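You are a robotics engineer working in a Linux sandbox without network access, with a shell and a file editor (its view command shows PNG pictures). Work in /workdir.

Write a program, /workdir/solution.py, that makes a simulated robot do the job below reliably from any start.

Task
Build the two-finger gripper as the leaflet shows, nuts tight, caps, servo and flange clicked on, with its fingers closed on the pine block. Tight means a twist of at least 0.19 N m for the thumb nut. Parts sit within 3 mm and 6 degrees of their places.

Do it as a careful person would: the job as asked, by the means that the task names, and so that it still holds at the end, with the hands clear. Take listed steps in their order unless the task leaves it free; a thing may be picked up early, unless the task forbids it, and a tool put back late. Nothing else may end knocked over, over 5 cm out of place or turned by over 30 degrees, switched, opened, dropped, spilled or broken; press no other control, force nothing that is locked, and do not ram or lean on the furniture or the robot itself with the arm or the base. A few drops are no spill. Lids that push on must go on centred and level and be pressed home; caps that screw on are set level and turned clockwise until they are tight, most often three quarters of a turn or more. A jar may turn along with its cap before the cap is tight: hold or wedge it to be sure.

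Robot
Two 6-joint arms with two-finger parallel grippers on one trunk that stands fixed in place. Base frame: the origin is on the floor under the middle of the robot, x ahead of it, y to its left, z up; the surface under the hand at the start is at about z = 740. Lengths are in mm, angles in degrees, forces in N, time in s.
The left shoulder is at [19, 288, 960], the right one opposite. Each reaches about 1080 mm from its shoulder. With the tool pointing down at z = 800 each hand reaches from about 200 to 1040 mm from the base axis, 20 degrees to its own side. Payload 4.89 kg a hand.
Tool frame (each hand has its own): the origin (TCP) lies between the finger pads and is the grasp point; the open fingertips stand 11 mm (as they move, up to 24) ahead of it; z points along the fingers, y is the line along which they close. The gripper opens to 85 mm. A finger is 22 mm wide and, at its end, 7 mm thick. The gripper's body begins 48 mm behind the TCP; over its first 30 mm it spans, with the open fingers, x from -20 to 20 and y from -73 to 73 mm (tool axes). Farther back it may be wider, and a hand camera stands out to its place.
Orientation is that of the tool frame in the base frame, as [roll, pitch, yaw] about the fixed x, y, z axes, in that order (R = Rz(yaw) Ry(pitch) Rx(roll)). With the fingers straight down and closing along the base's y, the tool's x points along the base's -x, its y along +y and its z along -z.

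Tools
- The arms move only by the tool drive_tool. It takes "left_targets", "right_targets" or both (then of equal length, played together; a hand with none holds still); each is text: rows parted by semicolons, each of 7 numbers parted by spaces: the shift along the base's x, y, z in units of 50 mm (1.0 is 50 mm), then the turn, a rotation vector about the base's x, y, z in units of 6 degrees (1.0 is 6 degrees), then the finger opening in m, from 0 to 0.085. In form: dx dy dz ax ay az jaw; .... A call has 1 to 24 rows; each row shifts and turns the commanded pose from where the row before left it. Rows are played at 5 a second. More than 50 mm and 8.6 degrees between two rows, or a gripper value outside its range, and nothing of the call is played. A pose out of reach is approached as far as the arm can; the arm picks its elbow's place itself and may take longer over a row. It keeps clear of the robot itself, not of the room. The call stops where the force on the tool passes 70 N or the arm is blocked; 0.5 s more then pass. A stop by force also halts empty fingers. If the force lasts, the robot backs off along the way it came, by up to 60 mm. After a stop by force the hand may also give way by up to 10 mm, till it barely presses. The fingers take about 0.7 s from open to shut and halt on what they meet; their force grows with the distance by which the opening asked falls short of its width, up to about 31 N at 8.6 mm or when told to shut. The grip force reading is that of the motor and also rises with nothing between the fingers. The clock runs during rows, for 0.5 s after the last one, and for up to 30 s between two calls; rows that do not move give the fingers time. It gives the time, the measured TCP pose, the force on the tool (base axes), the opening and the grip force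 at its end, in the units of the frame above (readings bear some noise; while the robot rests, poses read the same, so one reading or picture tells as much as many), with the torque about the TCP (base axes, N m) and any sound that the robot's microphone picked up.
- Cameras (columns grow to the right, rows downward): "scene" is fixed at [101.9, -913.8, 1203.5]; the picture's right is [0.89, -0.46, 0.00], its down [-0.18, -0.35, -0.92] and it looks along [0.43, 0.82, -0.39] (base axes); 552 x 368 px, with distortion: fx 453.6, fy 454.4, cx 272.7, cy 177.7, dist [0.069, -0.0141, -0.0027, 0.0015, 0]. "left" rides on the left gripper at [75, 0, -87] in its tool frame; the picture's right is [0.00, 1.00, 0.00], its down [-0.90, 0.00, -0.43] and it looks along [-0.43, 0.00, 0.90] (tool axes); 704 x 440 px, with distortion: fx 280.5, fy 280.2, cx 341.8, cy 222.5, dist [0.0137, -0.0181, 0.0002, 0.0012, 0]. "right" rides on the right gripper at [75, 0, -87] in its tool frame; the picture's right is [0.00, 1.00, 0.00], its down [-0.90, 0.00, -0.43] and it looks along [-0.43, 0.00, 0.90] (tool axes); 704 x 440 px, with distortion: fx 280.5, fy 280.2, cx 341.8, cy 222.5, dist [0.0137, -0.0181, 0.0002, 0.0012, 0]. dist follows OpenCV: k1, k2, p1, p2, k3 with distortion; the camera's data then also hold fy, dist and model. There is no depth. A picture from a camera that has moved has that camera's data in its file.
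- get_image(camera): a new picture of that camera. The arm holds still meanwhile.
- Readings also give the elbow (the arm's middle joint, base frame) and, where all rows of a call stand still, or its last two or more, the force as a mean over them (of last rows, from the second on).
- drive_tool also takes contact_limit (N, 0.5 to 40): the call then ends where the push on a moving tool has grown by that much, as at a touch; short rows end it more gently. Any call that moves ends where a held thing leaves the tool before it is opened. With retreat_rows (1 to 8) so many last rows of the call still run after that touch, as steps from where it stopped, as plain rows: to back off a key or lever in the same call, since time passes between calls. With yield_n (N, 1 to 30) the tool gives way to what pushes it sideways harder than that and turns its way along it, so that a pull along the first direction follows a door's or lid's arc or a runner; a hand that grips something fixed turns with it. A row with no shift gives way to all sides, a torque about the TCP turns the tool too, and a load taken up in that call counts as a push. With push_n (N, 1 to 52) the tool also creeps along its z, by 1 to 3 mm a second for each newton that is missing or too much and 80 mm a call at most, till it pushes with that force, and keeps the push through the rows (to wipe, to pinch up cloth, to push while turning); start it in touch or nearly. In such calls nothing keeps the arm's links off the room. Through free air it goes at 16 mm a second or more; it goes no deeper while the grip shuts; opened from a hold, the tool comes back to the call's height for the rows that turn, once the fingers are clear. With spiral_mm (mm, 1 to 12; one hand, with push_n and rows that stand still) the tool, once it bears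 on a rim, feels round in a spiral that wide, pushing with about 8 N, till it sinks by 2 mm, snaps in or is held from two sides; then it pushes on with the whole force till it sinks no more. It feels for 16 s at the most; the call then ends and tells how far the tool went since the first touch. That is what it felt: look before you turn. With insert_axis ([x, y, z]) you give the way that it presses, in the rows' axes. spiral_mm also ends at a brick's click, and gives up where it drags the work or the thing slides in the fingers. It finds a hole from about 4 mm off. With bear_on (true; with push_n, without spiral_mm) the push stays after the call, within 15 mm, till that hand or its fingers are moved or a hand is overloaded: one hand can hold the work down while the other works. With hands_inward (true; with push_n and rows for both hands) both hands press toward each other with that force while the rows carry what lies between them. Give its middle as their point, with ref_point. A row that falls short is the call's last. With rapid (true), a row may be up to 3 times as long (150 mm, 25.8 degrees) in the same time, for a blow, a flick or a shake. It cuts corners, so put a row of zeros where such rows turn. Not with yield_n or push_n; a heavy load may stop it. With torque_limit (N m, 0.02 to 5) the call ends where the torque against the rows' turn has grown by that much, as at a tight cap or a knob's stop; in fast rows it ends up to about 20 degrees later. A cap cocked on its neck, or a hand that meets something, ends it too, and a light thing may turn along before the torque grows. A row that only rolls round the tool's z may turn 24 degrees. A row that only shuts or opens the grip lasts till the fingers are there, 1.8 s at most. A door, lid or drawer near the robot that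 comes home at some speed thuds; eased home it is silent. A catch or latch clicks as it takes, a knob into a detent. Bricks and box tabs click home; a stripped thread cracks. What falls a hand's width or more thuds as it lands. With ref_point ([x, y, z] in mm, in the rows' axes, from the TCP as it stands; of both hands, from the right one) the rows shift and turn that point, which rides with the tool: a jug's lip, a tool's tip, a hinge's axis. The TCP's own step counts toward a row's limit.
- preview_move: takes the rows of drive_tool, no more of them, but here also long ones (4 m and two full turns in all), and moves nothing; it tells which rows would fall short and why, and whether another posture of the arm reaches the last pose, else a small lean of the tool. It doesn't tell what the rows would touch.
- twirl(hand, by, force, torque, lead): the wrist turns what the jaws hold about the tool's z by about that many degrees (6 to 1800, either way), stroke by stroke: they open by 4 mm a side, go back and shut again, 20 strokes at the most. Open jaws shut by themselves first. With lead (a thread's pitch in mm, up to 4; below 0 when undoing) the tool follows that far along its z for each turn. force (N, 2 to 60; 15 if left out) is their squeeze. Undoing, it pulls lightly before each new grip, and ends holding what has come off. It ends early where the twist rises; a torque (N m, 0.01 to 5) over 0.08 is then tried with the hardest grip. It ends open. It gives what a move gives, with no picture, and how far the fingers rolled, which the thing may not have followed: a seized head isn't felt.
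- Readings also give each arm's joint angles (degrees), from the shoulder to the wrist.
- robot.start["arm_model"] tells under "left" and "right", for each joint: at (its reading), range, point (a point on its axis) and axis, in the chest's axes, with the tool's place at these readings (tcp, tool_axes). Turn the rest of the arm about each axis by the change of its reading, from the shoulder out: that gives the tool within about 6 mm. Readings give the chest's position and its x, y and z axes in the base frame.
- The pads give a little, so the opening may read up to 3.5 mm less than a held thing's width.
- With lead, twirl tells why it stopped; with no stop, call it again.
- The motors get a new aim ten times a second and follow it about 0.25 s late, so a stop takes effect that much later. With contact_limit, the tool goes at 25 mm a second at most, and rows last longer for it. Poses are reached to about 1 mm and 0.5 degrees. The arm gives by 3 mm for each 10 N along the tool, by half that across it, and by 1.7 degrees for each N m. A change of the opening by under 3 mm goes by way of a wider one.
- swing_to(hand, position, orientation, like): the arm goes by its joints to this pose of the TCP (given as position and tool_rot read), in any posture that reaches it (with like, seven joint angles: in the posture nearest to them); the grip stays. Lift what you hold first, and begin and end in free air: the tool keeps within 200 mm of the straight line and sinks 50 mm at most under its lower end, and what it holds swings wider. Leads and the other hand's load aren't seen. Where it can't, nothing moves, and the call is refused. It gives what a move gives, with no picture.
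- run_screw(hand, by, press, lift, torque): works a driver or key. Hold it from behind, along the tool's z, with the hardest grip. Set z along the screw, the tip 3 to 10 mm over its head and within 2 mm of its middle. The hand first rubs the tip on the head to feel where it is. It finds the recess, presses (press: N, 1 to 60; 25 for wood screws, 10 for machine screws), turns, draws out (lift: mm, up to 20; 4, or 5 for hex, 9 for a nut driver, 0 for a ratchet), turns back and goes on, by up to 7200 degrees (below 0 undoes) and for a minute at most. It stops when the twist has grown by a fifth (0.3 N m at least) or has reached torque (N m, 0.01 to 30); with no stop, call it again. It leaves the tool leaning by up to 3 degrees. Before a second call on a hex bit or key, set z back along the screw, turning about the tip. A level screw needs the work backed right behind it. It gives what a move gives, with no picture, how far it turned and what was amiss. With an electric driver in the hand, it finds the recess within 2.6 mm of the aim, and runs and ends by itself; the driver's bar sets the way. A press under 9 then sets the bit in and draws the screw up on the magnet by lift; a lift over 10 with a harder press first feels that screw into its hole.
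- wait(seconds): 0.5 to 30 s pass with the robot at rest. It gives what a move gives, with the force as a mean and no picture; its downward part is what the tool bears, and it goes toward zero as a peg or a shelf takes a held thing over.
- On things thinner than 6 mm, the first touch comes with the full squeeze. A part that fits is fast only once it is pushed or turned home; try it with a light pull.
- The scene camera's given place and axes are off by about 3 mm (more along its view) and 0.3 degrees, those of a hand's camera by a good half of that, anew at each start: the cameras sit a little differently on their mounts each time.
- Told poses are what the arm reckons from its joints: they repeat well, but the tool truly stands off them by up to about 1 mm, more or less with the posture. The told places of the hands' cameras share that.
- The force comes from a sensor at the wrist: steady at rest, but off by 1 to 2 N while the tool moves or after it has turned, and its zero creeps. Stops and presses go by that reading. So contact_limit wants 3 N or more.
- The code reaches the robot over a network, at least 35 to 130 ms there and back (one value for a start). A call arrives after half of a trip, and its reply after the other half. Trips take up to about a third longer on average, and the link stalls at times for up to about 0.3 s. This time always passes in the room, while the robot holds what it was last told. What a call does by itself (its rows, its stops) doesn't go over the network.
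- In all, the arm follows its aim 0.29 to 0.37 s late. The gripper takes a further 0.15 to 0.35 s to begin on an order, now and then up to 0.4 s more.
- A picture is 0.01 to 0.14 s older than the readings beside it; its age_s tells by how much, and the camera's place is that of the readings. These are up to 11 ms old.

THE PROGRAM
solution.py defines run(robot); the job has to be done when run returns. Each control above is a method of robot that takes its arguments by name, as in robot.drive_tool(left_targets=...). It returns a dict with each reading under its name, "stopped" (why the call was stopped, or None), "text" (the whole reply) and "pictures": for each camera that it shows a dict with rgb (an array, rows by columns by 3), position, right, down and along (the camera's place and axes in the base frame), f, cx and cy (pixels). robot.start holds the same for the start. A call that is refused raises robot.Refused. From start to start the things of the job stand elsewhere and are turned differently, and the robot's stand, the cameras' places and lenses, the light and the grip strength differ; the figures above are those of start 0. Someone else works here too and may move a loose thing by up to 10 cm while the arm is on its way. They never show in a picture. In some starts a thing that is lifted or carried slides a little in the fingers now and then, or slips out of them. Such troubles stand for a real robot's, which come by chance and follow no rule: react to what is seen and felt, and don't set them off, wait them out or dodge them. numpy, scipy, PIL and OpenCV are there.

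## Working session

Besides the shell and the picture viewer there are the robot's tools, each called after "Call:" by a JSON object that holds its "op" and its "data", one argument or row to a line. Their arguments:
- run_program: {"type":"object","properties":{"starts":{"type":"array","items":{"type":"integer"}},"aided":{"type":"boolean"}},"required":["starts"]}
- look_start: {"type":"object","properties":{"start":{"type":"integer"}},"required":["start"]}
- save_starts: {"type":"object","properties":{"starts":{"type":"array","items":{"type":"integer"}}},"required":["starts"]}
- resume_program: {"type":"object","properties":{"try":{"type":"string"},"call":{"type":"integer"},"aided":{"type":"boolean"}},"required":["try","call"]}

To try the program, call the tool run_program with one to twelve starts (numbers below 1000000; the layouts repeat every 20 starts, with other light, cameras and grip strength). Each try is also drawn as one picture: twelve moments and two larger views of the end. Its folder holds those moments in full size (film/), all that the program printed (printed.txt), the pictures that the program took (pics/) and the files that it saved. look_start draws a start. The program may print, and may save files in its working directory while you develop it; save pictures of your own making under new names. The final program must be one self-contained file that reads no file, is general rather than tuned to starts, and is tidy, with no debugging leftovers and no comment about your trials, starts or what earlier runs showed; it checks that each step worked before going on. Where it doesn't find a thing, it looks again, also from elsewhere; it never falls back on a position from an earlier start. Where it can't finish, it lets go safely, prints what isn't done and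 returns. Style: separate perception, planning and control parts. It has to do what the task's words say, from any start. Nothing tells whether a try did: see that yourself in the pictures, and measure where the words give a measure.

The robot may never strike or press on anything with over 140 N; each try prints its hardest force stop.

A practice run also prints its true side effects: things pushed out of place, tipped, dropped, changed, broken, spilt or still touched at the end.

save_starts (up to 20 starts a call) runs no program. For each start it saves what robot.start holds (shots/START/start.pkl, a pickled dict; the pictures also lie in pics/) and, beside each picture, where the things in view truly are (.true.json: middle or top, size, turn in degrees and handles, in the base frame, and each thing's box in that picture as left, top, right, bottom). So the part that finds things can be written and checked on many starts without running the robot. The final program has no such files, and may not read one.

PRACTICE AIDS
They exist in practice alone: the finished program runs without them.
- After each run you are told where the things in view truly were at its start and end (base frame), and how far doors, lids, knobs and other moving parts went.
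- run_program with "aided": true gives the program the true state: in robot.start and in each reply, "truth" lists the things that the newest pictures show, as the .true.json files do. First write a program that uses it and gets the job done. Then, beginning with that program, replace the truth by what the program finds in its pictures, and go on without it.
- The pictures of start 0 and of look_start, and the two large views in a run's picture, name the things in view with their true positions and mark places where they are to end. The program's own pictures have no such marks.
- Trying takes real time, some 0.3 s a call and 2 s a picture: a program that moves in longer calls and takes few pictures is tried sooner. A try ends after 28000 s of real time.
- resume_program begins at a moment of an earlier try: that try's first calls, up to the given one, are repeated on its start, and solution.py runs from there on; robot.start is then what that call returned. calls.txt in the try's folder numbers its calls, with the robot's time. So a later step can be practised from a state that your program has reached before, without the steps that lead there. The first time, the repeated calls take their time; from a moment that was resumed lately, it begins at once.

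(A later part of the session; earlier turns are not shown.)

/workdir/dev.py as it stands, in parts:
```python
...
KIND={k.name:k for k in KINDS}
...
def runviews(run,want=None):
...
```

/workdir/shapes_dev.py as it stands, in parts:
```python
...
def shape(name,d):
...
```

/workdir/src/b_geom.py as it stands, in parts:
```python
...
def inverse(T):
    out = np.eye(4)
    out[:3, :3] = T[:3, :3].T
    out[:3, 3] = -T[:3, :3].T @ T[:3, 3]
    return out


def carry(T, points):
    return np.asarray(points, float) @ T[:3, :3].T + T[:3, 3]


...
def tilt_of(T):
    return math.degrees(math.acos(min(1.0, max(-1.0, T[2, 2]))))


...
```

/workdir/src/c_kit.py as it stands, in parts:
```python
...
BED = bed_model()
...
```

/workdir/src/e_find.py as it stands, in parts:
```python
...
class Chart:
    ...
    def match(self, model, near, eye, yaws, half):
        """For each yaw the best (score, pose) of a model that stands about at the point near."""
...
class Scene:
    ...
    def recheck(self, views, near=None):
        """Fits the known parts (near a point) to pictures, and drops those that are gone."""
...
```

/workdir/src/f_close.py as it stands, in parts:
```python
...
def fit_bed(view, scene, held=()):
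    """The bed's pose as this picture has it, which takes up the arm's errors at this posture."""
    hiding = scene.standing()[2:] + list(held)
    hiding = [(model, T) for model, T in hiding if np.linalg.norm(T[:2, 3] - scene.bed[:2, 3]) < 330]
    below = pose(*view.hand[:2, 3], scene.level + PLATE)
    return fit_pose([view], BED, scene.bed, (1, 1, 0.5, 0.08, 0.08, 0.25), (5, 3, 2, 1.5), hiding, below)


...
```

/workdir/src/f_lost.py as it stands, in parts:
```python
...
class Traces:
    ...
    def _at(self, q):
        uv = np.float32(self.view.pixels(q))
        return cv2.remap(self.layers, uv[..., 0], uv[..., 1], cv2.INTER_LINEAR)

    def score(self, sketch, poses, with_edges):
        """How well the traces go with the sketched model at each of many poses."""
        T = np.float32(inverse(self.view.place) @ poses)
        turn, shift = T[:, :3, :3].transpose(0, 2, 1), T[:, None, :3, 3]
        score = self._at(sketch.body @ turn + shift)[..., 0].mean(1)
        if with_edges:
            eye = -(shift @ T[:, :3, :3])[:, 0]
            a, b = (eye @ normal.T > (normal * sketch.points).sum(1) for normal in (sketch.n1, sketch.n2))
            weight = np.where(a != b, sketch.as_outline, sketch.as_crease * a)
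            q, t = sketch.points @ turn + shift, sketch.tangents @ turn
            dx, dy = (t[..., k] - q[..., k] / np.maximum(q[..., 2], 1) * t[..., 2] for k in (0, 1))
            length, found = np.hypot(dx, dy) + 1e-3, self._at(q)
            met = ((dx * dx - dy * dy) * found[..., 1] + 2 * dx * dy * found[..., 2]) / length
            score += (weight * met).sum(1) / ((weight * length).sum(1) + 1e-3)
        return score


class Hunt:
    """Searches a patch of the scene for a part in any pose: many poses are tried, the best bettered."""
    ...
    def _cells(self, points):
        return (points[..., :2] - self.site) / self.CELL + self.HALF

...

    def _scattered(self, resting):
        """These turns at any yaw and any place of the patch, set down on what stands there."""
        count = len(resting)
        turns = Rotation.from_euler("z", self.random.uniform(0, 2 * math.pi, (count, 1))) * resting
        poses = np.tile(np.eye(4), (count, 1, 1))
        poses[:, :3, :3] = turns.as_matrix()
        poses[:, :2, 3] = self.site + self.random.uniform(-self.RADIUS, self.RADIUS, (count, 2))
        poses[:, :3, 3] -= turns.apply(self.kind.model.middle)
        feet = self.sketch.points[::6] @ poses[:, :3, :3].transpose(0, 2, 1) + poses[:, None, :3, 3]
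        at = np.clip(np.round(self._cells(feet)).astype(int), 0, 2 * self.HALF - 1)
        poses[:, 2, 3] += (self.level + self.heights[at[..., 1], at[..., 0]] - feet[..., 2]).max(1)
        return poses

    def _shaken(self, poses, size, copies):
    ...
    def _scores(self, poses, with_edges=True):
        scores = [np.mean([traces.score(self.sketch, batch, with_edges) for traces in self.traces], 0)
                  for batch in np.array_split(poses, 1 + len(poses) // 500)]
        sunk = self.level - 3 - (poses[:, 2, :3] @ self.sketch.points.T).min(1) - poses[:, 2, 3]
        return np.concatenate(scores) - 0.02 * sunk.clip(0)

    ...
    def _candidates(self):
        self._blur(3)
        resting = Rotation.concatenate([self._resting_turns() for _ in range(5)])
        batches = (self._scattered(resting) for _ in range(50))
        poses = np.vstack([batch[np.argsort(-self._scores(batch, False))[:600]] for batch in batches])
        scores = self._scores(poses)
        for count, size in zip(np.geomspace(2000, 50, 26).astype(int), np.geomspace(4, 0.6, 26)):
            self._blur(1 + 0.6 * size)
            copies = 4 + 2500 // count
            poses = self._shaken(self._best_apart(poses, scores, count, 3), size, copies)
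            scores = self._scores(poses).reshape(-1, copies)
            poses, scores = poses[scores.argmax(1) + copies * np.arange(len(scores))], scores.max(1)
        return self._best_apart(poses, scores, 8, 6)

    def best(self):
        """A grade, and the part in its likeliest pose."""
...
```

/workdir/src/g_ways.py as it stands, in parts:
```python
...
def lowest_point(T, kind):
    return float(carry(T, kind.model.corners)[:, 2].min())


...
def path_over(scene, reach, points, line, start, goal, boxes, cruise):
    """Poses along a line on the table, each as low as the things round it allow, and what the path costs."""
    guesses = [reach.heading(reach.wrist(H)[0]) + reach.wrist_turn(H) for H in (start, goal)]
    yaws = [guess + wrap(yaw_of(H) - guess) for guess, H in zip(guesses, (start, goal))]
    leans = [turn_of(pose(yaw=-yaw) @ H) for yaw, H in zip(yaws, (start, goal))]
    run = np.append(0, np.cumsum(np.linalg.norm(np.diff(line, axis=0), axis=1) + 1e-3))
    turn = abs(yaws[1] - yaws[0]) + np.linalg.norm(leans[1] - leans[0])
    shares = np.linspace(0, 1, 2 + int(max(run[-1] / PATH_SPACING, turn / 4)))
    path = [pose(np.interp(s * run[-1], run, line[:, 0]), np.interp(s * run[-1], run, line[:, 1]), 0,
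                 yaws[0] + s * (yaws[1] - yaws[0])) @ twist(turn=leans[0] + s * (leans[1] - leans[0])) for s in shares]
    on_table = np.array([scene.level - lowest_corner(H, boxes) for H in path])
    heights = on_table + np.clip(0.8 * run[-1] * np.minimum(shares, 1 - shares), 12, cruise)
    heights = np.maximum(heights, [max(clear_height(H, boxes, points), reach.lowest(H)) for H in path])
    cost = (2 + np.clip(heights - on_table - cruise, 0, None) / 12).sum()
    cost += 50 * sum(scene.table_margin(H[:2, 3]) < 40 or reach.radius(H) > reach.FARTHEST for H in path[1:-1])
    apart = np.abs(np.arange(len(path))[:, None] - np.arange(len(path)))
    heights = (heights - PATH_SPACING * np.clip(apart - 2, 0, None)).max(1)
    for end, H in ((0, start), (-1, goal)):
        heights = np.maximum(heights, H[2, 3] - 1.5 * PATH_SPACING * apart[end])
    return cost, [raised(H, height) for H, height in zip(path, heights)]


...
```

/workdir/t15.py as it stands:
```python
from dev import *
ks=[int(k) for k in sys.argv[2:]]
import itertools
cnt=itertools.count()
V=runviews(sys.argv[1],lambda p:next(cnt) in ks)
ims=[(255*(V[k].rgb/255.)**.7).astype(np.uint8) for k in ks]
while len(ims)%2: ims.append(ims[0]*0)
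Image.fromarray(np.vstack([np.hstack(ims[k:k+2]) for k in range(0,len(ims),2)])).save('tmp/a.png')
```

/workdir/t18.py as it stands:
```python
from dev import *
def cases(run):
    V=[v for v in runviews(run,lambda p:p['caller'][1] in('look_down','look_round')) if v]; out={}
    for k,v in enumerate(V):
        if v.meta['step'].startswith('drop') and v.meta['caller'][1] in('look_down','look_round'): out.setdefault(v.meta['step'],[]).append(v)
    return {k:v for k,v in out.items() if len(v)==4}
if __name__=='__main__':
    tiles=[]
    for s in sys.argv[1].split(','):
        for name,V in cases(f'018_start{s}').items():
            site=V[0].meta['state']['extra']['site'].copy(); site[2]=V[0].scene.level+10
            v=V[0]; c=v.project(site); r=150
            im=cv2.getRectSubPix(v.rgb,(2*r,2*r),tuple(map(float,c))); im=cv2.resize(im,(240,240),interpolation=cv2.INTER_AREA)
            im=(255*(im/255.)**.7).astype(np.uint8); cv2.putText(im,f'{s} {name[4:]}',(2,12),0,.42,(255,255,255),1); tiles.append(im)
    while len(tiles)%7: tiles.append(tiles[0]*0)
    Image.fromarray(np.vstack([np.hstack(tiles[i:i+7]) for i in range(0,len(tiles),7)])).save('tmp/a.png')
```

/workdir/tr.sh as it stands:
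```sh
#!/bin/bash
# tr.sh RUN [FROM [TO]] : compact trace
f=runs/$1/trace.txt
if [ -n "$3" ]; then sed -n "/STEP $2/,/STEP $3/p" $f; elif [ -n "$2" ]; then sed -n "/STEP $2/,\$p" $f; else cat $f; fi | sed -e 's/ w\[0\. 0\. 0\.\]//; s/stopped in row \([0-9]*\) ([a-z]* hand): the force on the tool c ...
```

```bash
cd /workdir; W=260 ./tr.sh 019_start4 | sed -n '905,942p' | grep -vE "^ bed" | cut -c1-210; grep -n "^ *649 " runs/019_start4/trace.txt | cut -c200-700; cat src/e_find.py
```

```text
 624 t1846.1 r n1 d[ 1.05 2.92 -0.42] w[-0.09 0.14 -0.19] j16.0 -> [ 522. -324.5 805. ] y121.4 F [3.1, -3.8, 2.2] o 16.0 0.0 
 625 t1847.0 r n1 d[ 0.5 0.6 -0.13] w[-0.07 0.11 0.04] j16.0 -> [ 522.6 -323.2 804.9] y121.2 F [4.4, -4.3, 1.3] o 16.0 0.1 
 settled [ 0.27 -0.27 0.16] [-0.02 -0.35 0.27]
 626 t1848.9 r n6 d[ -4.33 -2.65 -29.39] j16.0 {'cl': 5.0} -> [ 518.5 -325.3 775.8] y121.2 F [-0.1, 0.3, 0.9] o 16.0 0.3 
 627 t1850.6 r n3 d[0. 0. 0.] j0.0 -> [ 518.6 -325.3 776. ] y121.2 F [-0.4, 0.3, 1.3] o 9.9 27.9 
 628 LOOK 185 ['take', 'do', 'build', 'stepwise']
 held [ 0.38 -0.05 0.16 -0.01 -0.51 0.04] 0.75
 629 t1852.7 r n5 d[ 0. 0. 30.] j0.0 {'cl': 14} -> [ 518.8 -325.5 806.1] y121.2 F [0.3, 0.3, -1.3] o 9.9 28.0 
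 rest (array([ 553.86, -418.79, 749.64]), 42)
 630 t1857.1 r n14 d[ 98.6 -98.06 -19.47] w[-28.89 24.11 37.33] j0.0 -> [ 617.7 -423.3 786.1] y158.7 F [0.7, 0.2, -0.3] o 9.9 28.0 
 631 t1858.8 r n5 d[ 0. 0. -14.] j0.0 {'cl': 4} -> [ 617.8 -423.5 772.1] y158.7 F [-0.1, 0.1, 0.9] o 9.9 27.8 
 632 t1859.7 r n1 d[1.03 1.11 0.09] j0.0 -> [ 618.4 -422.3 771.8] y158.7 F [-0.3, -0.4, -0.1] o 9.9 27.7 
 633 t1861.1 r n1 d[0. 0. 0.] j16.0 -> [ 618.4 -422.3 771.9] y158.7 F [0.3, -0.7, 0.2] o 16.3 0.0 
 634 t1862.8 r n5 d[26.85 69.31 66.89] j16.0 -> [ 645.6 -353.4 839.4] y158.7 F [-0.6, -0.7, -0.8] o 16.3 0.0 
TROUBLE 634 the red finger was put down
 635 t1863.7 r n1 d[ 0. 0. 29.92] j16.0 -> [ 645.5 -352.8 869.8] y158.7 F [-0.4, -0.7, -0.3] o 16.3 0.0 
 636 t1869.4 r n24 d[-27.93 -79.18 -74. ] w[ 0.92 -31.96 -134.35] j85.0 -> [ 616.8 -432.2 795.1] y24.4 F [-2.0, 1.5, -1.1] o 85.1 0.0 
 637 t1871.3 r n6 d[ -5.08 -14.4 144. ] w[ -7.17 -1.56 -24.43] j85.0 -> [ 611.4 -446.8 939.5] y0.0 F [-3.2, 2.9, -1.2] o 85.1 0.0 
 638 LOOK 186 ['look_from', 'look_down', 'look_round', 'hunt']
 639 t1875.4 r n16 d[ -6.68 -14.63 -80. ] w[ 0. 0. 102.77] j85.0 -> [ 605.1 -460.3 859.5] y102.7 F [-0.1, 0.3, -1.5] o 85.1 0.0 
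 640 LOOK 187 ['look_from', 'look_round', 'hunt', 'find']
 641 t1880.1 r n19 d[-17.65 19.07 0. ] w[ 0. 0. -120.] j85.0 -> [ 588. -442.6 859.4] y-17.3 F [-3.6, 2.8, -1.3] o 85.1 0.1 
 642 LOOK 188 ['look_from', 'look_round', 'hunt', 'find']
 643 t1884.8 r n19 d[25.33 5.74 0. ] w[ 0. 0. -120.] j85.0 -> [ 612.7 -436.8 859.3] y-137.3 F [-5.3, 4.9, -2.2] o 85.1 0.1 
 644 LOOK 189 ['look_from', 'look_round', 'hunt', 'find']
 hunt red finger site [ 601.64 -447.76] -> [ 599.74 -456.23 744.8 ] bed [396.73 5.52 5.88] tilt 94 low -2.6 grade 0.01
 645 t1905.2 r n21 d[ 62.34 267.57 160. ] w[ 0. 0. 137.23] j85.0 -> [ 675.6 -168.4 1019.6] y-0.1 F [-3.0, 2.3, -1.1] o 85.1 0.0 
 646 LOOK 190 ['look_from', 'look_down', 'likely_spots', 'find']
 647 t1908.8 r n13 d[ -77.83 -275.26 -80. ] j85.0 -> [ 597.7 -443.3 939. ] y-0.1 F [-3.0, 2.3, -1.1] o 85.1 0.1 
 648 LOOK 191 ['look_from', 'look_down', 'look_round', 'hunt']
 649 t1911.1 r n16 d[ -6.74 -14.64 -80. ] w[ 0. 0. 102.56] j85.0 -> [ 595.8 -447.7 772.2] y38.1 F [-3.0, 1.3, 3.6] o 85.6 1.3 STOP stopped in row 8 (right hand): the force on the tool passed its limit at 70 N (
 650 t1914.2 r n12 d[ -5.37 -12.2 86.72] w[-0.1 -0.57 64.46] j85.0 -> [ 590.9 -459.7 858.2] y102.5 F [-0.8, 0.9, -1.1] o 85.1 0.1 
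 651 LOOK 192 ['look_from', 'look_round', 'hunt', 'find']
 652 t1918.7 r n18 d[-17.57 19.14 0. ] w[ 0. 0. -120.] j85.0 -> [ 572.7 -440. 858.1] y-17.3 F [-2.9, 3.3, -1.8] o 85.1 0.0 
 653 LOOK 193 ['look_from', 'look_round', 'hunt', 'find']
 654 t1923.4 r n19 d[25.36 5.65 0. ] w[ 0. 0. -120.] j85.0 -> [ 597.5 -433.5 858.7] y-137.3 F [-5.8, 4.9, -2.2] o 85.1 0.0 
 655 LOOK 194 ['look_from', 'look_round', 'hunt', 'find']
 hunt red finger site [ 587.17 -445.26] -> [ 587.34 -451.33 745.05] bed [391.85 -6.89 6.13] tilt 99 low -1.9 grade 0.06
t at 70 N | stopped in row 8 (right hand): the force on the tool passed its limit at 70 N (the readings are from after the stop); the commanded pose is now the measured one
# ======================================================================================
# Perception: finding things on the table
# ======================================================================================

FAIR_GRADE, SURE_GRADE = 0.54, 0.7


def body_and_ring(stencil):
    """A stencil's painted pixels, and those round it and in its holes."""
    solid = (stencil > 0) & (stencil != HOLE)
    return solid & (stencil != MIRROR), (cv2.dilate(solid.astype(np.uint8), np.ones((7, 7), np.uint8)) > 0) & ~solid


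class Chart:
    """The paints that one or more pictures agree on, laid out on a level plane."""

    def __init__(self, views, level, low, high, cell, paints, free=None):
        self.level, self.low, self.cell = level, np.array(low, float), cell
        x, y = np.meshgrid(np.arange(low[0], high[0], cell), np.arange(low[1], high[1], cell))
        self.points = np.stack([x, y, np.full_like(x, level)], -1)
        self.seen = np.zeros(x.shape, bool)
        self.shares = {paint: np.full(x.shape, float(paint != GREEN), np.float32) for paint in paints}
        for view in views:
            uv = view.project(self.points)
            shown = view.shows(uv, 1, free)
            self.seen |= shown
            for paint, share in self.shares.items():
                merge = np.maximum if paint == GREEN else np.minimum
                share[shown] = merge(share, sample(view.paints[paint], uv))[shown]
        for share in self.shares.values():
            share[~self.seen] = 0

    def taken_by(self, things):
        """The cells under these (model, pose) pairs and next to them."""
        canvas = np.zeros(self.seen.shape, np.uint8)
        for model, T in things:
            model.draw(canvas, lambda points, T=T: (carry(T, points)[:, :2] - self.low) / self.cell, 1)
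        return cv2.dilate(canvas, np.ones((7, 7))) > 0

    def flat(self, points, eye):
        """Where points fall on the plane as the eye sees them."""
        return eye[:2] + (points[..., :2] - eye[:2]) * (self.level - eye[2]) / (points[..., 2:] - eye[2])

    def match(self, model, near, eye, yaws, half):
        """For each yaw the best (score, pose) of a model that stands about at the point near."""
        paints = model.paints
        image = np.dstack([self.shares[paint] for paint in paints])
        centred = pose(*-model.middle[:2])
        found = []
        for yaw in yaws:
            T = pose(*near, yaw) @ centred
            stencil = model.draw(np.zeros((2 * half + 1, 2 * half + 1), np.uint8),
                                 lambda points, T=T: (self.flat(carry(T, points), eye) - near[:2]) / self.cell + half)
            body, ring = body_and_ring(stencil)
            layers = np.dstack([(stencil == paint) / max(body.sum(), 1) for paint in paints])
            layers[..., 0] -= ring / max(ring.sum(), 1)
            _, score, _, at = cv2.minMaxLoc(cv2.matchTemplate(image, layers.astype(np.float32), cv2.TM_CCORR))
            found.append((score, pose(*(self.low + (np.array(at) + half) * self.cell), near[2], yaw) @ centred))
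        return found


def likeness(view, model, T, free):
    """How well the paints in and round a model's place go with it, and how much of it shows."""
    uv = view.project(carry(T, model.corners))
    low, high = np.floor(uv.min(0)).astype(int) - 5, np.ceil(uv.max(0)).astype(int) + 6
    if (high < 0).any() or (low > (view.width, view.height)).any() or (high - low).max() > 1200:
        return 0.0, 0.0
    stencil = model.draw(np.zeros((high - low)[::-1], np.uint8), lambda points: view.project(carry(T, points)) - low)
    body, ring = body_and_ring(stencil)
    grid = np.stack(np.meshgrid(np.arange(low[0], high[0]), np.arange(low[1], high[1])), -1)
    shown = view.shows(grid, 1, free)
    if (body & shown).sum() < 20:
        return 0.0, 0.0
    shares = [(paint, sample(view.paints[paint], grid)) for paint in model.paints]
    inside = sum(share[(stencil == paint) & shown].sum() for paint, share in shares) / (body & shown).sum()
    around = shares[0][1][ring & shown].sum() / max((ring & shown).sum(), 1)
    return float(inside - around), float((body & shown).sum() / body.sum())


class Thing:
    def __init__(self, kind, T):
        self.kind, self.pose = kind, T

    @property
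    def middle(self):
        return carry(self.pose, self.kind.model.middle)


class Scene:
    """What is known of the table: the bed, the leaflet, the loose and the mounted parts, other things."""

    def __init__(self, views, level):
        self.level, self.loose, self.mounted = level, [], {}
        self.bed = self._find_bed(views)
        chart = self._whole_table(views, (GREEN,))
        self.leaflet = self._find_leaflet(views, chart)
        green = cv2.morphologyEx((chart.shares[GREEN] > 0.8).astype(np.uint8), cv2.MORPH_OPEN, np.ones((5, 5)))
        self.table = cv2.convexHull(chart.points[green > 0][:, :2].astype(np.float32))
        self.others = np.zeros((0, 3))
        self.discover(views)
        self.note_others(views)
        self.loose = [thing for thing in self.loose if self._apart_from_others(thing)]

    def _whole_table(self, views, paints):
        return Chart(views, self.level + 5, (100, -950), (1250, 950), 4, paints)

    def _find_bed(self, views):
        chart = self._whole_table(views, BED.paints)
        near, above = np.array([600, 0, self.level]), np.array([600, 0, 1e6])
        found = chart.match(BED, near, above, range(0, 360, 4), int(BED.radius / chart.cell) + 5)
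        return fit_pose(views, BED, max(found, key=lambda item: item[0])[1], (9, 9, 0, 0, 0, 3), (7, 5, 3, 2))[0]

    def _find_leaflet(self, views, chart):
        """Looks for its lower edge: table in front of it and at both ends, none behind it."""
        image = (2 * chart.shares[GREEN] - 1) * (chart.seen & ~chart.taken_by([(BED, self.bed)]))
        end, half, found = LEAFLET.high[1], 64, []
        strips = [(-16, -4, -end, end, 1), (4, 24, -end, end, -1), (4, 50, end + 5, end + 17, 0.4),
                  (4, 50, -end - 17, -end - 5, 0.4)]
        for yaw in range(-45, 46, 2):
            kernel = np.zeros((2 * half + 1, 2 * half + 1), np.float32)
            for *box, weight in strips:
                strip = np.zeros(kernel.shape, np.uint8)
                fill(strip, rectangle(*box) @ pose(yaw=yaw)[:2, :2].T / chart.cell + half, 1)
                kernel += strip / strip.sum() * weight
            _, score, _, at = cv2.minMaxLoc(cv2.filter2D(image, -1, kernel, borderType=cv2.BORDER_CONSTANT))
            found.append((score, pose(*(chart.low + np.array(at) * chart.cell), self.level, yaw)))
        return fit_pose(views, LEAFLET, max(found, key=lambda item: item[0])[1], (6, 6, 0, 0, 0, 2), (5, 3, 2))[0]

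    def fixtures(self):
        return [(BED, self.bed), (LEAFLET, self.leaflet)] + [(thing.kind.model, self.bed @ thing.pose)
                                                             for thing in self.mounted.values()]

    def standing(self, without=None):
        return self.fixtures() + [(thing.kind.model, thing.pose) for thing in self.loose if thing is not without]

    def standing_near(self, point, distance, without=None):
        return [(model, T) for model, T in self.standing(without)
                if np.linalg.norm(carry(T, model.middle)[:2] - point[:2]) < model.radius + distance]

    def all_of(self, kind):
        return [thing for thing in self.loose if thing.kind is kind]

    def obstacles(self, without=None, loose=True):
        things = self.standing(without) if loose else self.fixtures()
        skins = [carry(T, model.skin if T[2, 2] > 0.99 else model.points) for model, T in things]
        return np.vstack([*skins, self.others])

    def stands_on_table(self, thing):
        return tilt_of(thing.pose) < 3 and abs(thing.pose[2, 3] - self.level) < 2.5

    def is_over_bed(self, thing):
        xy = carry(inverse(self.bed) @ thing.pose, thing.kind.model.corners)[:, :2]
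        return bool(((xy > BED.low[:2]) & (xy < BED.high[:2])).all(1).any())

    def table_margin(self, xy):
        return cv2.pointPolygonTest(self.table, (float(xy[0]), float(xy[1])), True)

    def table_in(self, view):
        """The pixels that look at the table."""
        rim = np.insert(subdivided(self.table[:, 0], 20), 2, self.level, axis=1)
        rim = rim[carry(inverse(view.place), rim)[:, 2] > 20]
        table = np.zeros(view.free.shape, np.uint8)
        fill(table, cv2.convexHull(view.project(rim).astype(np.float32))[:, 0], 1)
        return table > 0

    def note_others(self, views):
        """Keeps what stands on the table and is no part of the kit, as a tall obstacle."""
        chart = self._whole_table(views, (GREEN,))
        table = np.zeros(chart.seen.shape, np.uint8)
        fill(table, (self.table[:, 0] - chart.low) / chart.cell, 1)
        inside = (cv2.erode(table, np.ones((9, 9))) > 0) & ~chart.taken_by(self.standing())
        odd = (inside & chart.seen & (chart.shares[GREEN] < 0.4)).astype(np.uint8)
        self.others = chart.points[cv2.morphologyEx(odd, cv2.MORPH_OPEN, np.ones((9, 9))) > 0] + (0, 0, 80)

    def _apart_from_others(self, thing):
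        return not len(self.others) or np.linalg.norm(self.others[:, :2] - thing.middle[:2], axis=1).min() > 8

    def judge(self, views, kind, T, known=None):
        """Fits a part to the picture that shows it best; gives its pose and a grade, None if hidden."""
        model, middle = kind.model, carry(T, kind.model.middle)
        beside = self.standing_near(middle, model.radius + 130, known)
        for view in sorted(views, key=lambda v: np.linalg.norm(v.place[:3, 3] - middle))[:4]:
            free = view.free & ~view.covered_by(beside)
            if likeness(view, model, T, free)[1] > (0.6 if len(views) == 1 else 0.85):
                spread = (5, 5, 0, 0, 0, 8 if kind.period or tilt_of(T) > 20 else 0)
                T, support = fit_pose([view], model, T, spread, others=beside, about=pose(*middle))
                return T, (likeness(view, model, T, free)[0] + support) / 2
        return T, None

    def add(self, thing):
        """Takes up a part that was found lying any way; one that is nearly upright on the table is so."""
        middle = thing.kind.model.middle
        if tilt_of(thing.pose) < 7 and abs(thing.middle[2] - self.level - middle[2]) < 1.8:
            thing.pose = pose(*thing.middle[:2], self.level, yaw_of(thing.pose)) @ pose(*-middle[:2])
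        self.loose.append(thing)

    def recheck(self, views, near=None):
        """Fits the known parts (near a point) to pictures, and drops those that are gone."""
        for thing in list(self.loose):
            if near is not None and np.linalg.norm(thing.middle[:2] - near[:2]) > 130:
                continue
            T, grade = self.judge(views, thing.kind, thing.pose, thing)
            if grade is not None and grade < (FAIR_GRADE if self.stands_on_table(thing) else 0.7 * FAIR_GRADE):
                self.loose.remove(thing)
            elif grade is not None:
                thing.pose = T

    def strange_spots(self, view, kind):
        """The places on the table where a picture shows this kind's paint and nothing is known to be."""
        return [view.on_level(pixels.mean(0), self.level + 10)[0]
                for _, _, paints, pixels in self._strange_patches([view]) if kind.model.paints[0] in paints]

    def discover(self, views):
        """Adds the upright parts that the pictures show and that weren't known."""
        doubtful = []
        for _, view, paints, pixels in sorted(self._strange_patches(views), key=lambda patch: patch[0]):
            if self._unexplained(view, pixels):
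                grade, thing = self._identify(views, view, paints, pixels)
                if grade > SURE_GRADE:
                    self.loose.append(thing)
                elif grade > FAIR_GRADE:
                    doubtful.append((grade, thing, view, pixels))
        for _, thing, view, pixels in sorted(doubtful, key=lambda item: -item[0]):
            if self._unexplained(view, pixels):
                self.loose.append(thing)

    def _unexplained(self, view, pixels):
        return view.covered_by(self.standing())[pixels[:, 1], pixels[:, 0]].mean() < 0.4

    def _strange_patches(self, views):
        for view in views:
            known = cv2.dilate(view.covered_by(self.standing()).astype(np.uint8), np.ones((5, 5)))
            free = view.free & self.table_in(view) & (known == 0)
            for paints in ((RED,), (BLUE,), (WARM,), (METAL, DARK)):
                mask = free & (np.max([view.paints[paint] for paint in paints], 0) > 0.5)
                count, labels = cv2.connectedComponents(
                    cv2.morphologyEx(mask.astype(np.uint8), cv2.MORPH_OPEN, np.ones((3, 3))))
                for label in np.flatnonzero(np.bincount(labels.ravel(), minlength=count)[1:] > 35) + 1:
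                    pixels = np.argwhere(labels == label)[:, ::-1]
                    off = view.on_level(pixels.mean(0), self.level)[0] - view.place[:3, 3]
                    slant = np.linalg.norm(off[:2]) / -off[2]
                    cut = not view.shows(pixels + np.array([[[3, 3]], [[-3, -3]], [[3, -3]], [[-3, 3]]]), 1).all()
                    if slant < 1.1 and self._apart_from_others(Thing(CAP, pose(*(view.place[:3, 3] + off)))):
                        yield slant + cut, view, paints, pixels

    def _identify(self, views, view, paints, pixels):
        """The part that explains a patch of paint best, with its grade."""
        eye = view.place[:3, 3]
        free = view.free & ~view.covered_by(self.standing())
        trials = []
        for kind in KINDS:
            model = kind.model
            if model.paints[0] not in paints:
                continue
            spread = view.on_level(pixels, self.level + model.middle[2])[:, :2]
            near = np.append(spread.mean(0), self.level)
            size = view.covered_by([(model, pose(*near) @ pose(*-model.middle[:2]))]).sum()
            if not 0.3 * size < len(pixels) < 3 * size:
                continue
            cell = max(0.7, model.radius / 26)
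            half = int((model.radius + 0.7 * model.high[2]) / cell) + 5
            margin = half * cell + 8
            low, high = np.percentile(spread, (12, 88), axis=0)
            chart = Chart([view], self.level + model.middle[2], low - margin, high + margin, cell,
                          model.paints, free)
            found = chart.match(model, near, eye, np.arange(0, max(kind.period, 1), 7.5), half)
            score, best = max(found, key=lambda item: item[0])
            trials.append((score, kind, best))
            turned = [item for item in found if abs(wrap(yaw_of(item[1]) - yaw_of(best))) > 100]
            if turned:
                score, T = max(turned, key=lambda item: item[0])
                trials.append((score, kind, T))
        top = max([score for score, _, _ in trials], default=0)
        judged = [(kind,) + self.judge(views, kind, T) for score, kind, T in trials if score > max(0.4, top - 0.2)]
        return max([(grade, Thing(kind, T)) for kind, T, grade in judged if grade is not None],
                   key=lambda item: item[0], default=(0, None))
```

```bash
cd /workdir; export OMP_NUM_THREADS=1; python t15.py 019_start4 186 187 188 189; cat t20.py; W=150 ./tr.sh 019_start4 | sed -n '/DROP red finger/,/STEP blue finger/p' | grep -E "DROP|TROUBLE|hunt|rest|pick"  | cut -c1-130 | uniq -w 40
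```

```text
from t18 import *
s=sys.argv[1]; want=sys.argv[2].split(',') if len(sys.argv)>2 else None
f=f'tmp/found{s}.pkl'
import os
found=pickle.load(open(f,'rb')) if os.path.exists(f) else {}
tiles=[]; before=[]
for name,V in cases(f'018_start{s}').items():
    kind=KIND[name.split(':')[1]]; S=V[0].scene; site=V[0].meta['state']['extra']['site']
    S.loose+=[Thing(KIND[n.split(':')[1]],found[n][0]) for n in before if n in found and found[n][1]>0.45]; before.append(name)
    if want and name.split(':')[0][4:] not in want: continue
    for v in V:
        if np.linalg.norm(inverse(S.bed@pose(40))[:3]@np.append(site,1))<200: v.place=S.bed@inverse(fit_bed(v,S)[0])@v.place
    t=time.time(); h=Hunt(S,V,kind,site); g,th=h.best(); T=th.pose; found[name]=(T,g)
    print(s,name[4:],carry(T,kind.model.middle).round(0),f'tilt {tilt_of(T):.0f} low {lowest_point(T,kind)-S.level:.1f} g {g:.2f} {time.time()-t:.0f}s',flush=True)
    ims=[overlay(v,[(kind.model,T,h.beside)],120) for v in V[1:3]]; im=np.hstack(ims); cv2.putText(im,f'{s} {name[4:]} {g:.2f}',(2,12),0,.42,(255,255,255),1); tiles.append(im)
pickle.dump(found,open(f,'wb')); pickle.dump(tiles,open(f'tmp/tiles{s}.pkl','wb'))
DROP red finger [190.9 -58.64 61.07]
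TROUBLE 606 the red finger has slipped
 610 LOOK 178 ['look_from', 'look_down', 'look_round', 'hunt']
 612 LOOK 179 ['look_from', 'look_round', 'hunt', 'find']
 614 LOOK 180 ['look_from', 'look_round', 'hunt', 'find']
 616 LOOK 181 ['look_from', 'look_round', 'hunt', 'find']
 hunt red finger site [ 532.1 -346.02] -> [ 502.35 -328.34 745.68] bed [269.05 -92.16 6.77] tilt 92 low -0.4 grade 0.95
 pick right [ 502.35 -328.34 745.68] yaw 122 tilt 10 cost 92.3 gap 3 pinch [60. 12. 5.] -171 RELAY
 pick right [ 502.16 -328.18 745.68] yaw 121 tilt 10 cost 89.9 gap 3 pinch [60. 12. 5.] -171 RELAY
 rest (array([ 553.86, -418.79, 749.64]), 42)
TROUBLE 634 the red finger was put down
 638 LOOK 186 ['look_from', 'look_down', 'look_round', 'hunt']
 640 LOOK 187 ['look_from', 'look_round', 'hunt', 'find']
 642 LOOK 188 ['look_from', 'look_round', 'hunt', 'find']
 644 LOOK 189 ['look_from', 'look_round', 'hunt', 'find']
 hunt red finger site [ 601.64 -447.76] -> [ 599.74 -456.23 744.8 ] bed [396.73 5.52 5.88] tilt 94 low -2.6 grade 0.01
 648 LOOK 191 ['look_from', 'look_down', 'look_round', 'hunt']
 651 LOOK 192 ['look_from', 'look_round', 'hunt', 'find']
 653 LOOK 193 ['look_from', 'look_round', 'hunt', 'find']
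 655 LOOK 194 ['look_from', 'look_round', 'hunt', 'find']
 hunt red finger site [ 587.17 -445.26] -> [ 587.34 -451.33 745.05] bed [391.85 -6.89 6.13] tilt 99 low -1.9 grade 0.06
 672 LOOK 202 ['look_from', 'look_down', 'look_round', 'hunt']
 676 LOOK 203 ['look_from', 'look_round', 'hunt', 'find']
 678 LOOK 204 ['look_from', 'look_round', 'hunt', 'find']
 680 LOOK 205 ['look_from', 'look_round', 'hunt', 'find']
 hunt red finger site [595.01 -99.5 ] -> [ 732.74 -224.23 800.52] bed [164.43 138. 61.61] tilt 39 low 9.0 grade 0.33
 682 LOOK 206 ['look_from', 'look_down', 'look_round', 'hunt']
 684 LOOK 207 ['look_from', 'look_round', 'hunt', 'find']
 686 LOOK 208 ['look_from', 'look_round', 'hunt', 'find']
 688 LOOK 209 ['look_from', 'look_round', 'hunt', 'find']
 hunt red finger site [ 732.74 -224.23] -> [604.72 -80.73 827.12] bed [21.21 9.67 88.21] tilt 153 low 46.6 grade 0.35
 690 LOOK 210 ['look_from', 'look_down', 'look_round', 'hunt']
 692 LOOK 211 ['look_from', 'look_round', 'hunt', 'find']
 694 LOOK 212 ['look_from', 'look_round', 'hunt', 'find']
 696 LOOK 213 ['look_from', 'look_round', 'hunt', 'find']
 hunt red finger site [ 594.75 -219.5 ] -> [ 708.96 -323.05 825.71] bed [263.3 114.45 86.79] tilt 92 low 23.7 grade -0.20
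 698 LOOK 214 ['look_from', 'look_down', 'look_round', 'hunt']
 702 LOOK 215 ['look_from', 'look_round', 'hunt', 'find']
 704 LOOK 216 ['look_from', 'look_round', 'hunt', 'find']
 706 LOOK 217 ['look_from', 'look_round', 'hunt', 'find']
 hunt red finger site [595.28 20.5 ] -> [754.02 142.72 776.29] bed [-202.57 158.47 37.37] tilt 145 low 8.7 grade 0.23
 719 LOOK 223 ['look_from', 'look_down', 'look_round', 'hunt']
 721 LOOK 224 ['look_from', 'look_round', 'hunt', 'find']
 724 LOOK 225 ['look_from', 'look_round', 'hunt', 'find']
 726 LOOK 226 ['look_from', 'look_round', 'hunt', 'find']
 hunt red finger site [ 569.36 -456.06] -> [ 576.31 -454.34 754.37] bed [394.88 -17.91 15.45] tilt 3 low -1.5 grade 0.51
 734 LOOK 230 ['look_from', 'look_down', 'look_round', 'hunt']
 736 LOOK 231 ['look_from', 'look_round', 'hunt', 'find']
 738 LOOK 232 ['look_from', 'look_round', 'hunt', 'find']
 740 LOOK 233 ['look_from', 'look_round', 'hunt', 'find']
 hunt red finger site [595.01 -99.5 ] -> [ 740.48 -232.18 798.32] bed [172.36 145.77 59.41] tilt 45 low 3.0 grade 0.34
 742 LOOK 234 ['look_from', 'look_down', 'look_round', 'hunt']
 744 LOOK 235 ['look_from', 'look_round', 'hunt', 'find']
 746 LOOK 236 ['look_from', 'look_round', 'hunt', 'find']
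 748 LOOK 237 ['look_from', 'look_round', 'hunt', 'find']
 hunt red finger site [ 740.48 -232.18] -> [614.23 -85.38 830.09] bed [25.84 19.19 91.17] tilt 153 low 49.3 grade 0.27
 750 LOOK 238 ['look_from', 'look_down', 'look_round', 'hunt']
 752 LOOK 239 ['look_from', 'look_round', 'hunt', 'find']
 754 LOOK 240 ['look_from', 'look_round', 'hunt', 'find']
 756 LOOK 241 ['look_from', 'look_round', 'hunt', 'find']
 hunt red finger site [ 594.75 -219.5 ] -> [741.24 -76.79 814.16] bed [ 16.96 146.18 75.24] tilt 118 low 14.1 grade 0.27
 758 LOOK 242 ['look_from', 'look_down', 'look_round', 'hunt']
 762 LOOK 243 ['look_from', 'look_round', 'hunt', 'find']
 764 LOOK 244 ['look_from', 'look_round', 'hunt', 'find']
 766 LOOK 245 ['look_from', 'look_round', 'hunt', 'find']
 hunt red finger site [595.28 20.5 ] -> [755.31 138.29 793.91] bed [-198.15 159.77 55. ] tilt 26 low 20.3 grade 0.30
 768 LOOK 246 ['look_from', 'look_down', 'look_round', 'hunt']
 770 LOOK 247 ['look_from', 'look_round', 'hunt', 'find']
 772 LOOK 248 ['look_from', 'look_round', 'hunt', 'find']
 774 LOOK 249 ['look_from', 'look_round', 'hunt', 'find']
 hunt red finger site [755.31 138.29] -> [619.74 -19.54 885.17] bed [-40.01 24.55 146.25] tilt 121 low 97.4 grade -0.30
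 pick right [ 576.31 -454.34 754.92] yaw -155 tilt 0 cost 15.7 gap 6 pinch [37.47 8.96 1.5 ] 9 
 pick right [ 605.29 -458.95 754.92] yaw -11 tilt 0 cost 17.8 gap 6 pinch [37.47 8.96 1.5 ] -171 
 pick right [ 605.5 -458.84 754.92] yaw -11 tilt 0 cost 15.2 gap 6 pinch [37.47 8.96 1.5 ] -171 
```

View /workdir/tmp/a.png

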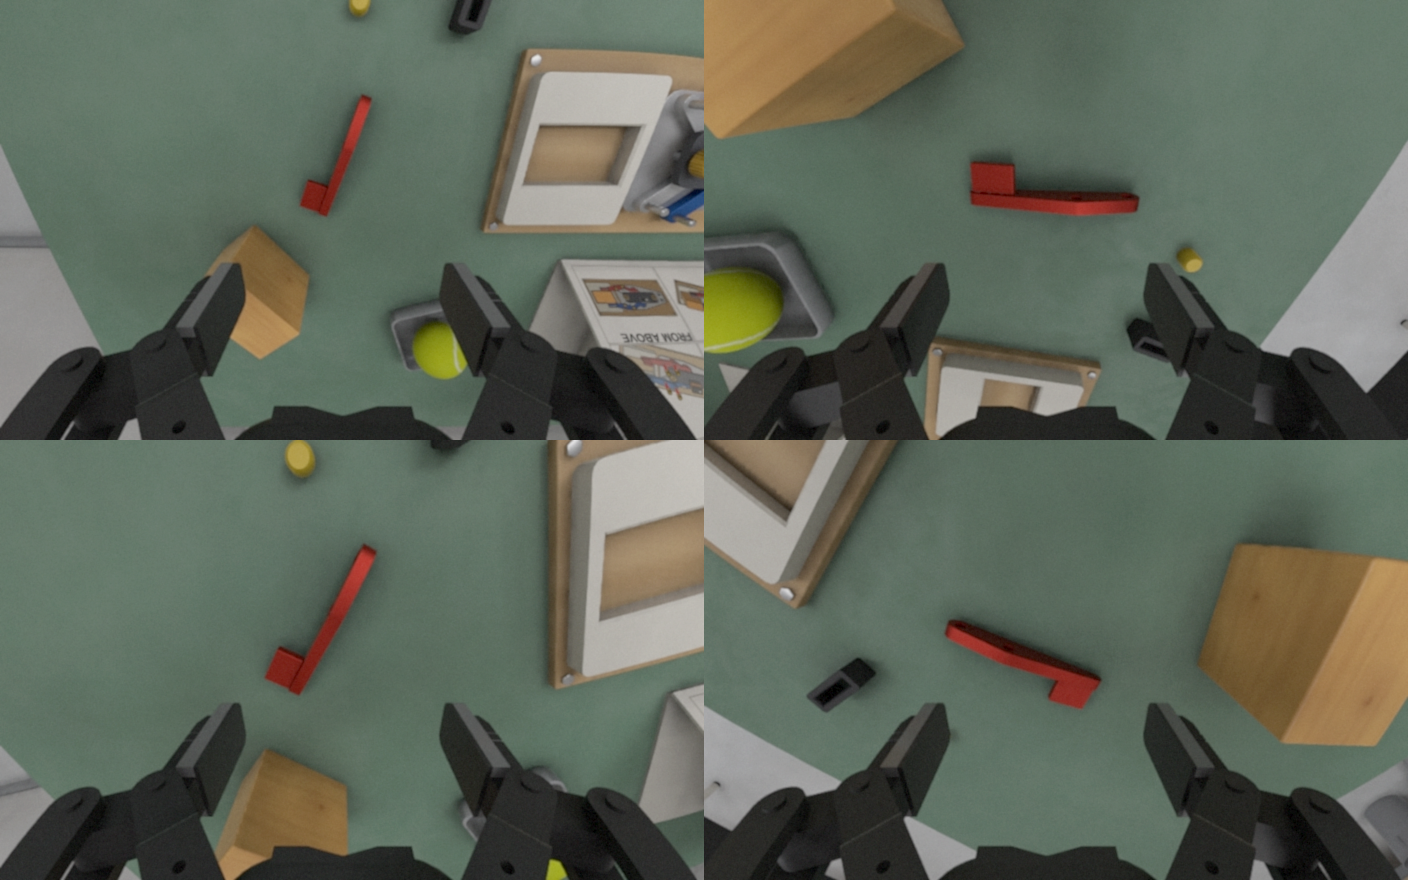

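```bash
cd /workdir; export OMP_NUM_THREADS=1
python - <<'E'
import re
def sub(f,a,b,n=1):
    s=open(f).read(); assert s.count(a)>=1,(f,a); open(f,'w').write(s.replace(a,b) if n==0 else s.replace(a,b,n))
sub('src/g_ways.py','''    apart = np.abs(np.arange(len(path))[:, None] - np.arange(len(path)))
''','''    apart = np.abs(np.arange(len(path))[:, None] - np.arange(len(path)))
    heights = np.maximum(heights, min(start[2, 3], goal[2, 3]))
''')
sub('src/f_lost.py','''    def _scattered(self, resting):
        """These turns at any yaw and any place of the patch, set down on what stands there."""
        count = len(resting)
        turns = Rotation.from_euler("z", self.random.uniform(0, 2 * math.pi, (count, 1))) * resting
        poses = np.tile(np.eye(4), (count, 1, 1))
        poses[:, :3, :3] = turns.as_matrix()
        poses[:, :2, 3] = self.site + self.random.uniform(-self.RADIUS, self.RADIUS, (count, 2))
        poses[:, :3, 3] -= turns.apply(self.kind.model.middle)
        feet = self.sketch.points[::6] @ poses[:, :3, :3].transpose(0, 2, 1) + poses[:, None, :3, 3]
        at = np.clip(np.round(self._cells(feet)).astype(int), 0, 2 * self.HALF - 1)
        poses[:, 2, 3] += (self.level + self.heights[at[..., 1], at[..., 0]] - feet[..., 2]).max(1)
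        return poses
''','''    def _ground(self, points):
        """The height of what stands under each point."""
        at = np.clip(np.round(self._cells(points)).astype(int), 0, 2 * self.HALF - 1)
        return self.level + self.heights[at[..., 1], at[..., 0]]

    def _places(self, count):
        """Places of the patch, the thicker the more of the part's paint the pictures show over them."""
        xy = self.site + self.random.uniform(-self.RADIUS, self.RADIUS, (400, 500, 2))
        points = np.dstack([xy, self._ground(xy) + self.random.uniform(2, self.kind.model.high[2], xy.shape[:2])])
        chance = np.exp(6 * np.mean([traces.paint_at(points) for traces in self.traces], 0, float)).ravel()
        return self.random.choice(xy.reshape(-1, 2), count, p=chance / chance.sum())

    def _scattered(self, resting, places):
        """These turns at any yaw, each over one of the places and set down on what stands there."""
        count = len(resting)
        turns = Rotation.from_euler("z", self.random.uniform(0, 2 * math.pi, (count, 1))) * resting
        poses = np.tile(np.eye(4), (count, 1, 1))
        poses[:, :3, :3] = turns.as_matrix()
        poses[:, :2, 3] = places - turns.apply(self.random.choice(self.sketch.body, count))[:, :2]
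        feet = self.sketch.points[::6] @ poses[:, :3, :3].transpose(0, 2, 1) + poses[:, None, :3, 3]
        poses[:, 2, 3] = (self._ground(feet) - feet[..., 2]).max(1)
        return poses
''')
sub('src/f_lost.py','''        batches = (self._scattered(resting) for _ in range(50))
''','''        batches = (self._scattered(resting, places) for places in np.split(self._places(50 * len(resting)), 50))
''')
sub('src/f_lost.py','''    def score(self, sketch''','''    def paint_at(self, points):
        return self._at(carry(inverse(self.view.place), points))[..., 0]

    def score(self, sketch''')
sub('src/f_lost.py','self.level - 3 - (poses','self.level - 1.5 - (poses')
sub('src/f_lost.py','0.02 * sunk','0.05 * sunk')
E
grep -n "def carry" -A4 src/b_geom.py
cat > t22.py <<'E'
# offline: redo the hunts of a run; prints old and new result
from dev import *
import re,itertools
run=sys.argv[1]; sel=[int(k) for k in sys.argv[2:]]
looks=[];H=[]
for l in open(f'runs/{run}/trace.txt'):
    m=re.match(r'\s*\d+ LOOK (\d+)',l)
    if m: looks.append(int(m[1]))
    m=re.match(r'\s*hunt (.*) site \[(.*?)\] -> \[(.*?)\].*tilt (\d+) low (\S+) grade (\S+)',l)
    if m: H.append((m[1],np.array(m[2].split(),float),np.array(m[3].split(),float),int(m[4]),float(m[5]),float(m[6]),looks[-4:]))
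seen=[]
for k,h in enumerate(H):
    if sel and k not in sel: continue
    if not sel and any(h[0]==o[0] and np.linalg.norm(h[2]-o[2])<8 and abs(h[5]-o[5])<.05 for o in seen): continue
    seen.append(h)
    c=itertools.count(); V=[v for v in runviews(run,lambda p:next(c) in h[6]) if v]; S=V[-1].scene
    if np.linalg.norm(h[1]-carry(S.bed,BED.middle)[:2])<BED.radius:
        for v in V:
            b,s=fit_bed(v,S)
            if s>.4: v.place=S.bed@inverse(b)@v.place
    S.recheck(V,h[1]); kind=KIND[h[0]]; t=time.time(); g,th=Hunt(S,V,kind,h[1]).best(); d=np.linalg.norm(th.middle-h[2])
    if d>2 or abs(g-h[5])>.06 or abs(tilt_of(th.pose)-h[3])>10 or sel: print(run[-1],k,h[0],f'old t{h[3]} l{h[4]} g{h[5]} | new d{d:.0f} t{tilt_of(th.pose):.0f} l{lowest_point(th.pose,kind)-S.level:.1f} g{g:.2f} {time.time()-t:.0f}s',flush=True)
print(run,len(seen),'done')
E
(for n in 4 8; do python t22.py 019_start$n; done > tmp/h1.txt 2>&1 &) ; (for n in 5 6; do python t22.py 019_start$n; done > tmp/h2.txt 2>&1 &); sleep 560; cat tmp/h1.txt tmp/h2.txt
```

```text
33:def carry(T, points):
34-    return np.asarray(points, float) @ T[:3, :3].T + T[:3, 3]
35-
36-
37-def unit(vector):
4 0 drive pinion old t37 l19.4 g0.32 | new d4 t24 l17.8 g0.38 12s
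4 11 flange old t51 l-4.2 g-0.03 | new d21 t136 l7.3 g0.04 9s
4 12 flange old t15 l0.6 g0.13 | new d14 t83 l6.6 g0.19 10s
4 16 flange old t52 l0.3 g0.05 | new d28 t137 l7.0 g0.02 10s
4 20 red finger old t94 l-2.6 g0.01 | new d254 t160 l10.8 g0.32 11s
4 21 red finger old t99 l-1.9 g0.06 | new d8 t96 l-0.9 g0.09 10s
4 22 red finger old t39 l9.0 g0.33 | new d84 t162 l1.6 g0.35 11s
4 23 red finger old t153 l46.6 g0.35 | new d20 t150 l41.9 g0.38 12s
4 24 red finger old t92 l23.7 g-0.2 | new d173 t128 l-0.2 g0.22 12s
4 25 red finger old t145 l8.7 g0.23 | new d43 t57 l5.2 g0.43 12s
4 27 red finger old t45 l3.0 g0.34 | new d59 t29 l21.9 g0.37 13s
4 28 red finger old t153 l49.3 g0.27 | new d43 t130 l24.3 g0.32 14s
4 29 red finger old t118 l14.1 g0.27 | new d262 t116 l11.4 g0.22 13s
4 30 red finger old t26 l20.3 g0.3 | new d27 t125 l31.2 g0.35 13s
4 31 red finger old t121 l97.4 g-0.3 | new d71 t70 l48.1 g0.25 12s
4 33 blue finger old t88 l36.2 g0.51 | new d3 t72 l34.1 g0.50 12s
4 35 blue finger old t75 l34.1 g0.45 | new d6 t87 l33.7 g0.43 13s
019_start4 35 done
8 5 thumb nut old t10 l-4.4 g0.84 | new d4 t177 l0.4 g0.83 13s
8 6 thumb nut old t4 l-5.2 g0.79 | new d5 t178 l-0.2 g0.76 12s
8 10 thumb nut old t4 l-5.4 g0.79 | new d5 t179 l-0.4 g0.76 13s
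019_start8 8 done
5 2 drive pinion old t1 l0.3 g0.25 | new d5 t128 l1.7 g0.30 10s
019_start5 25 done
6 5 thumb nut old t100 l-2.8 g0.27 | new d3 t95 l-1.3 g0.29 11s
019_start6 12 done
```

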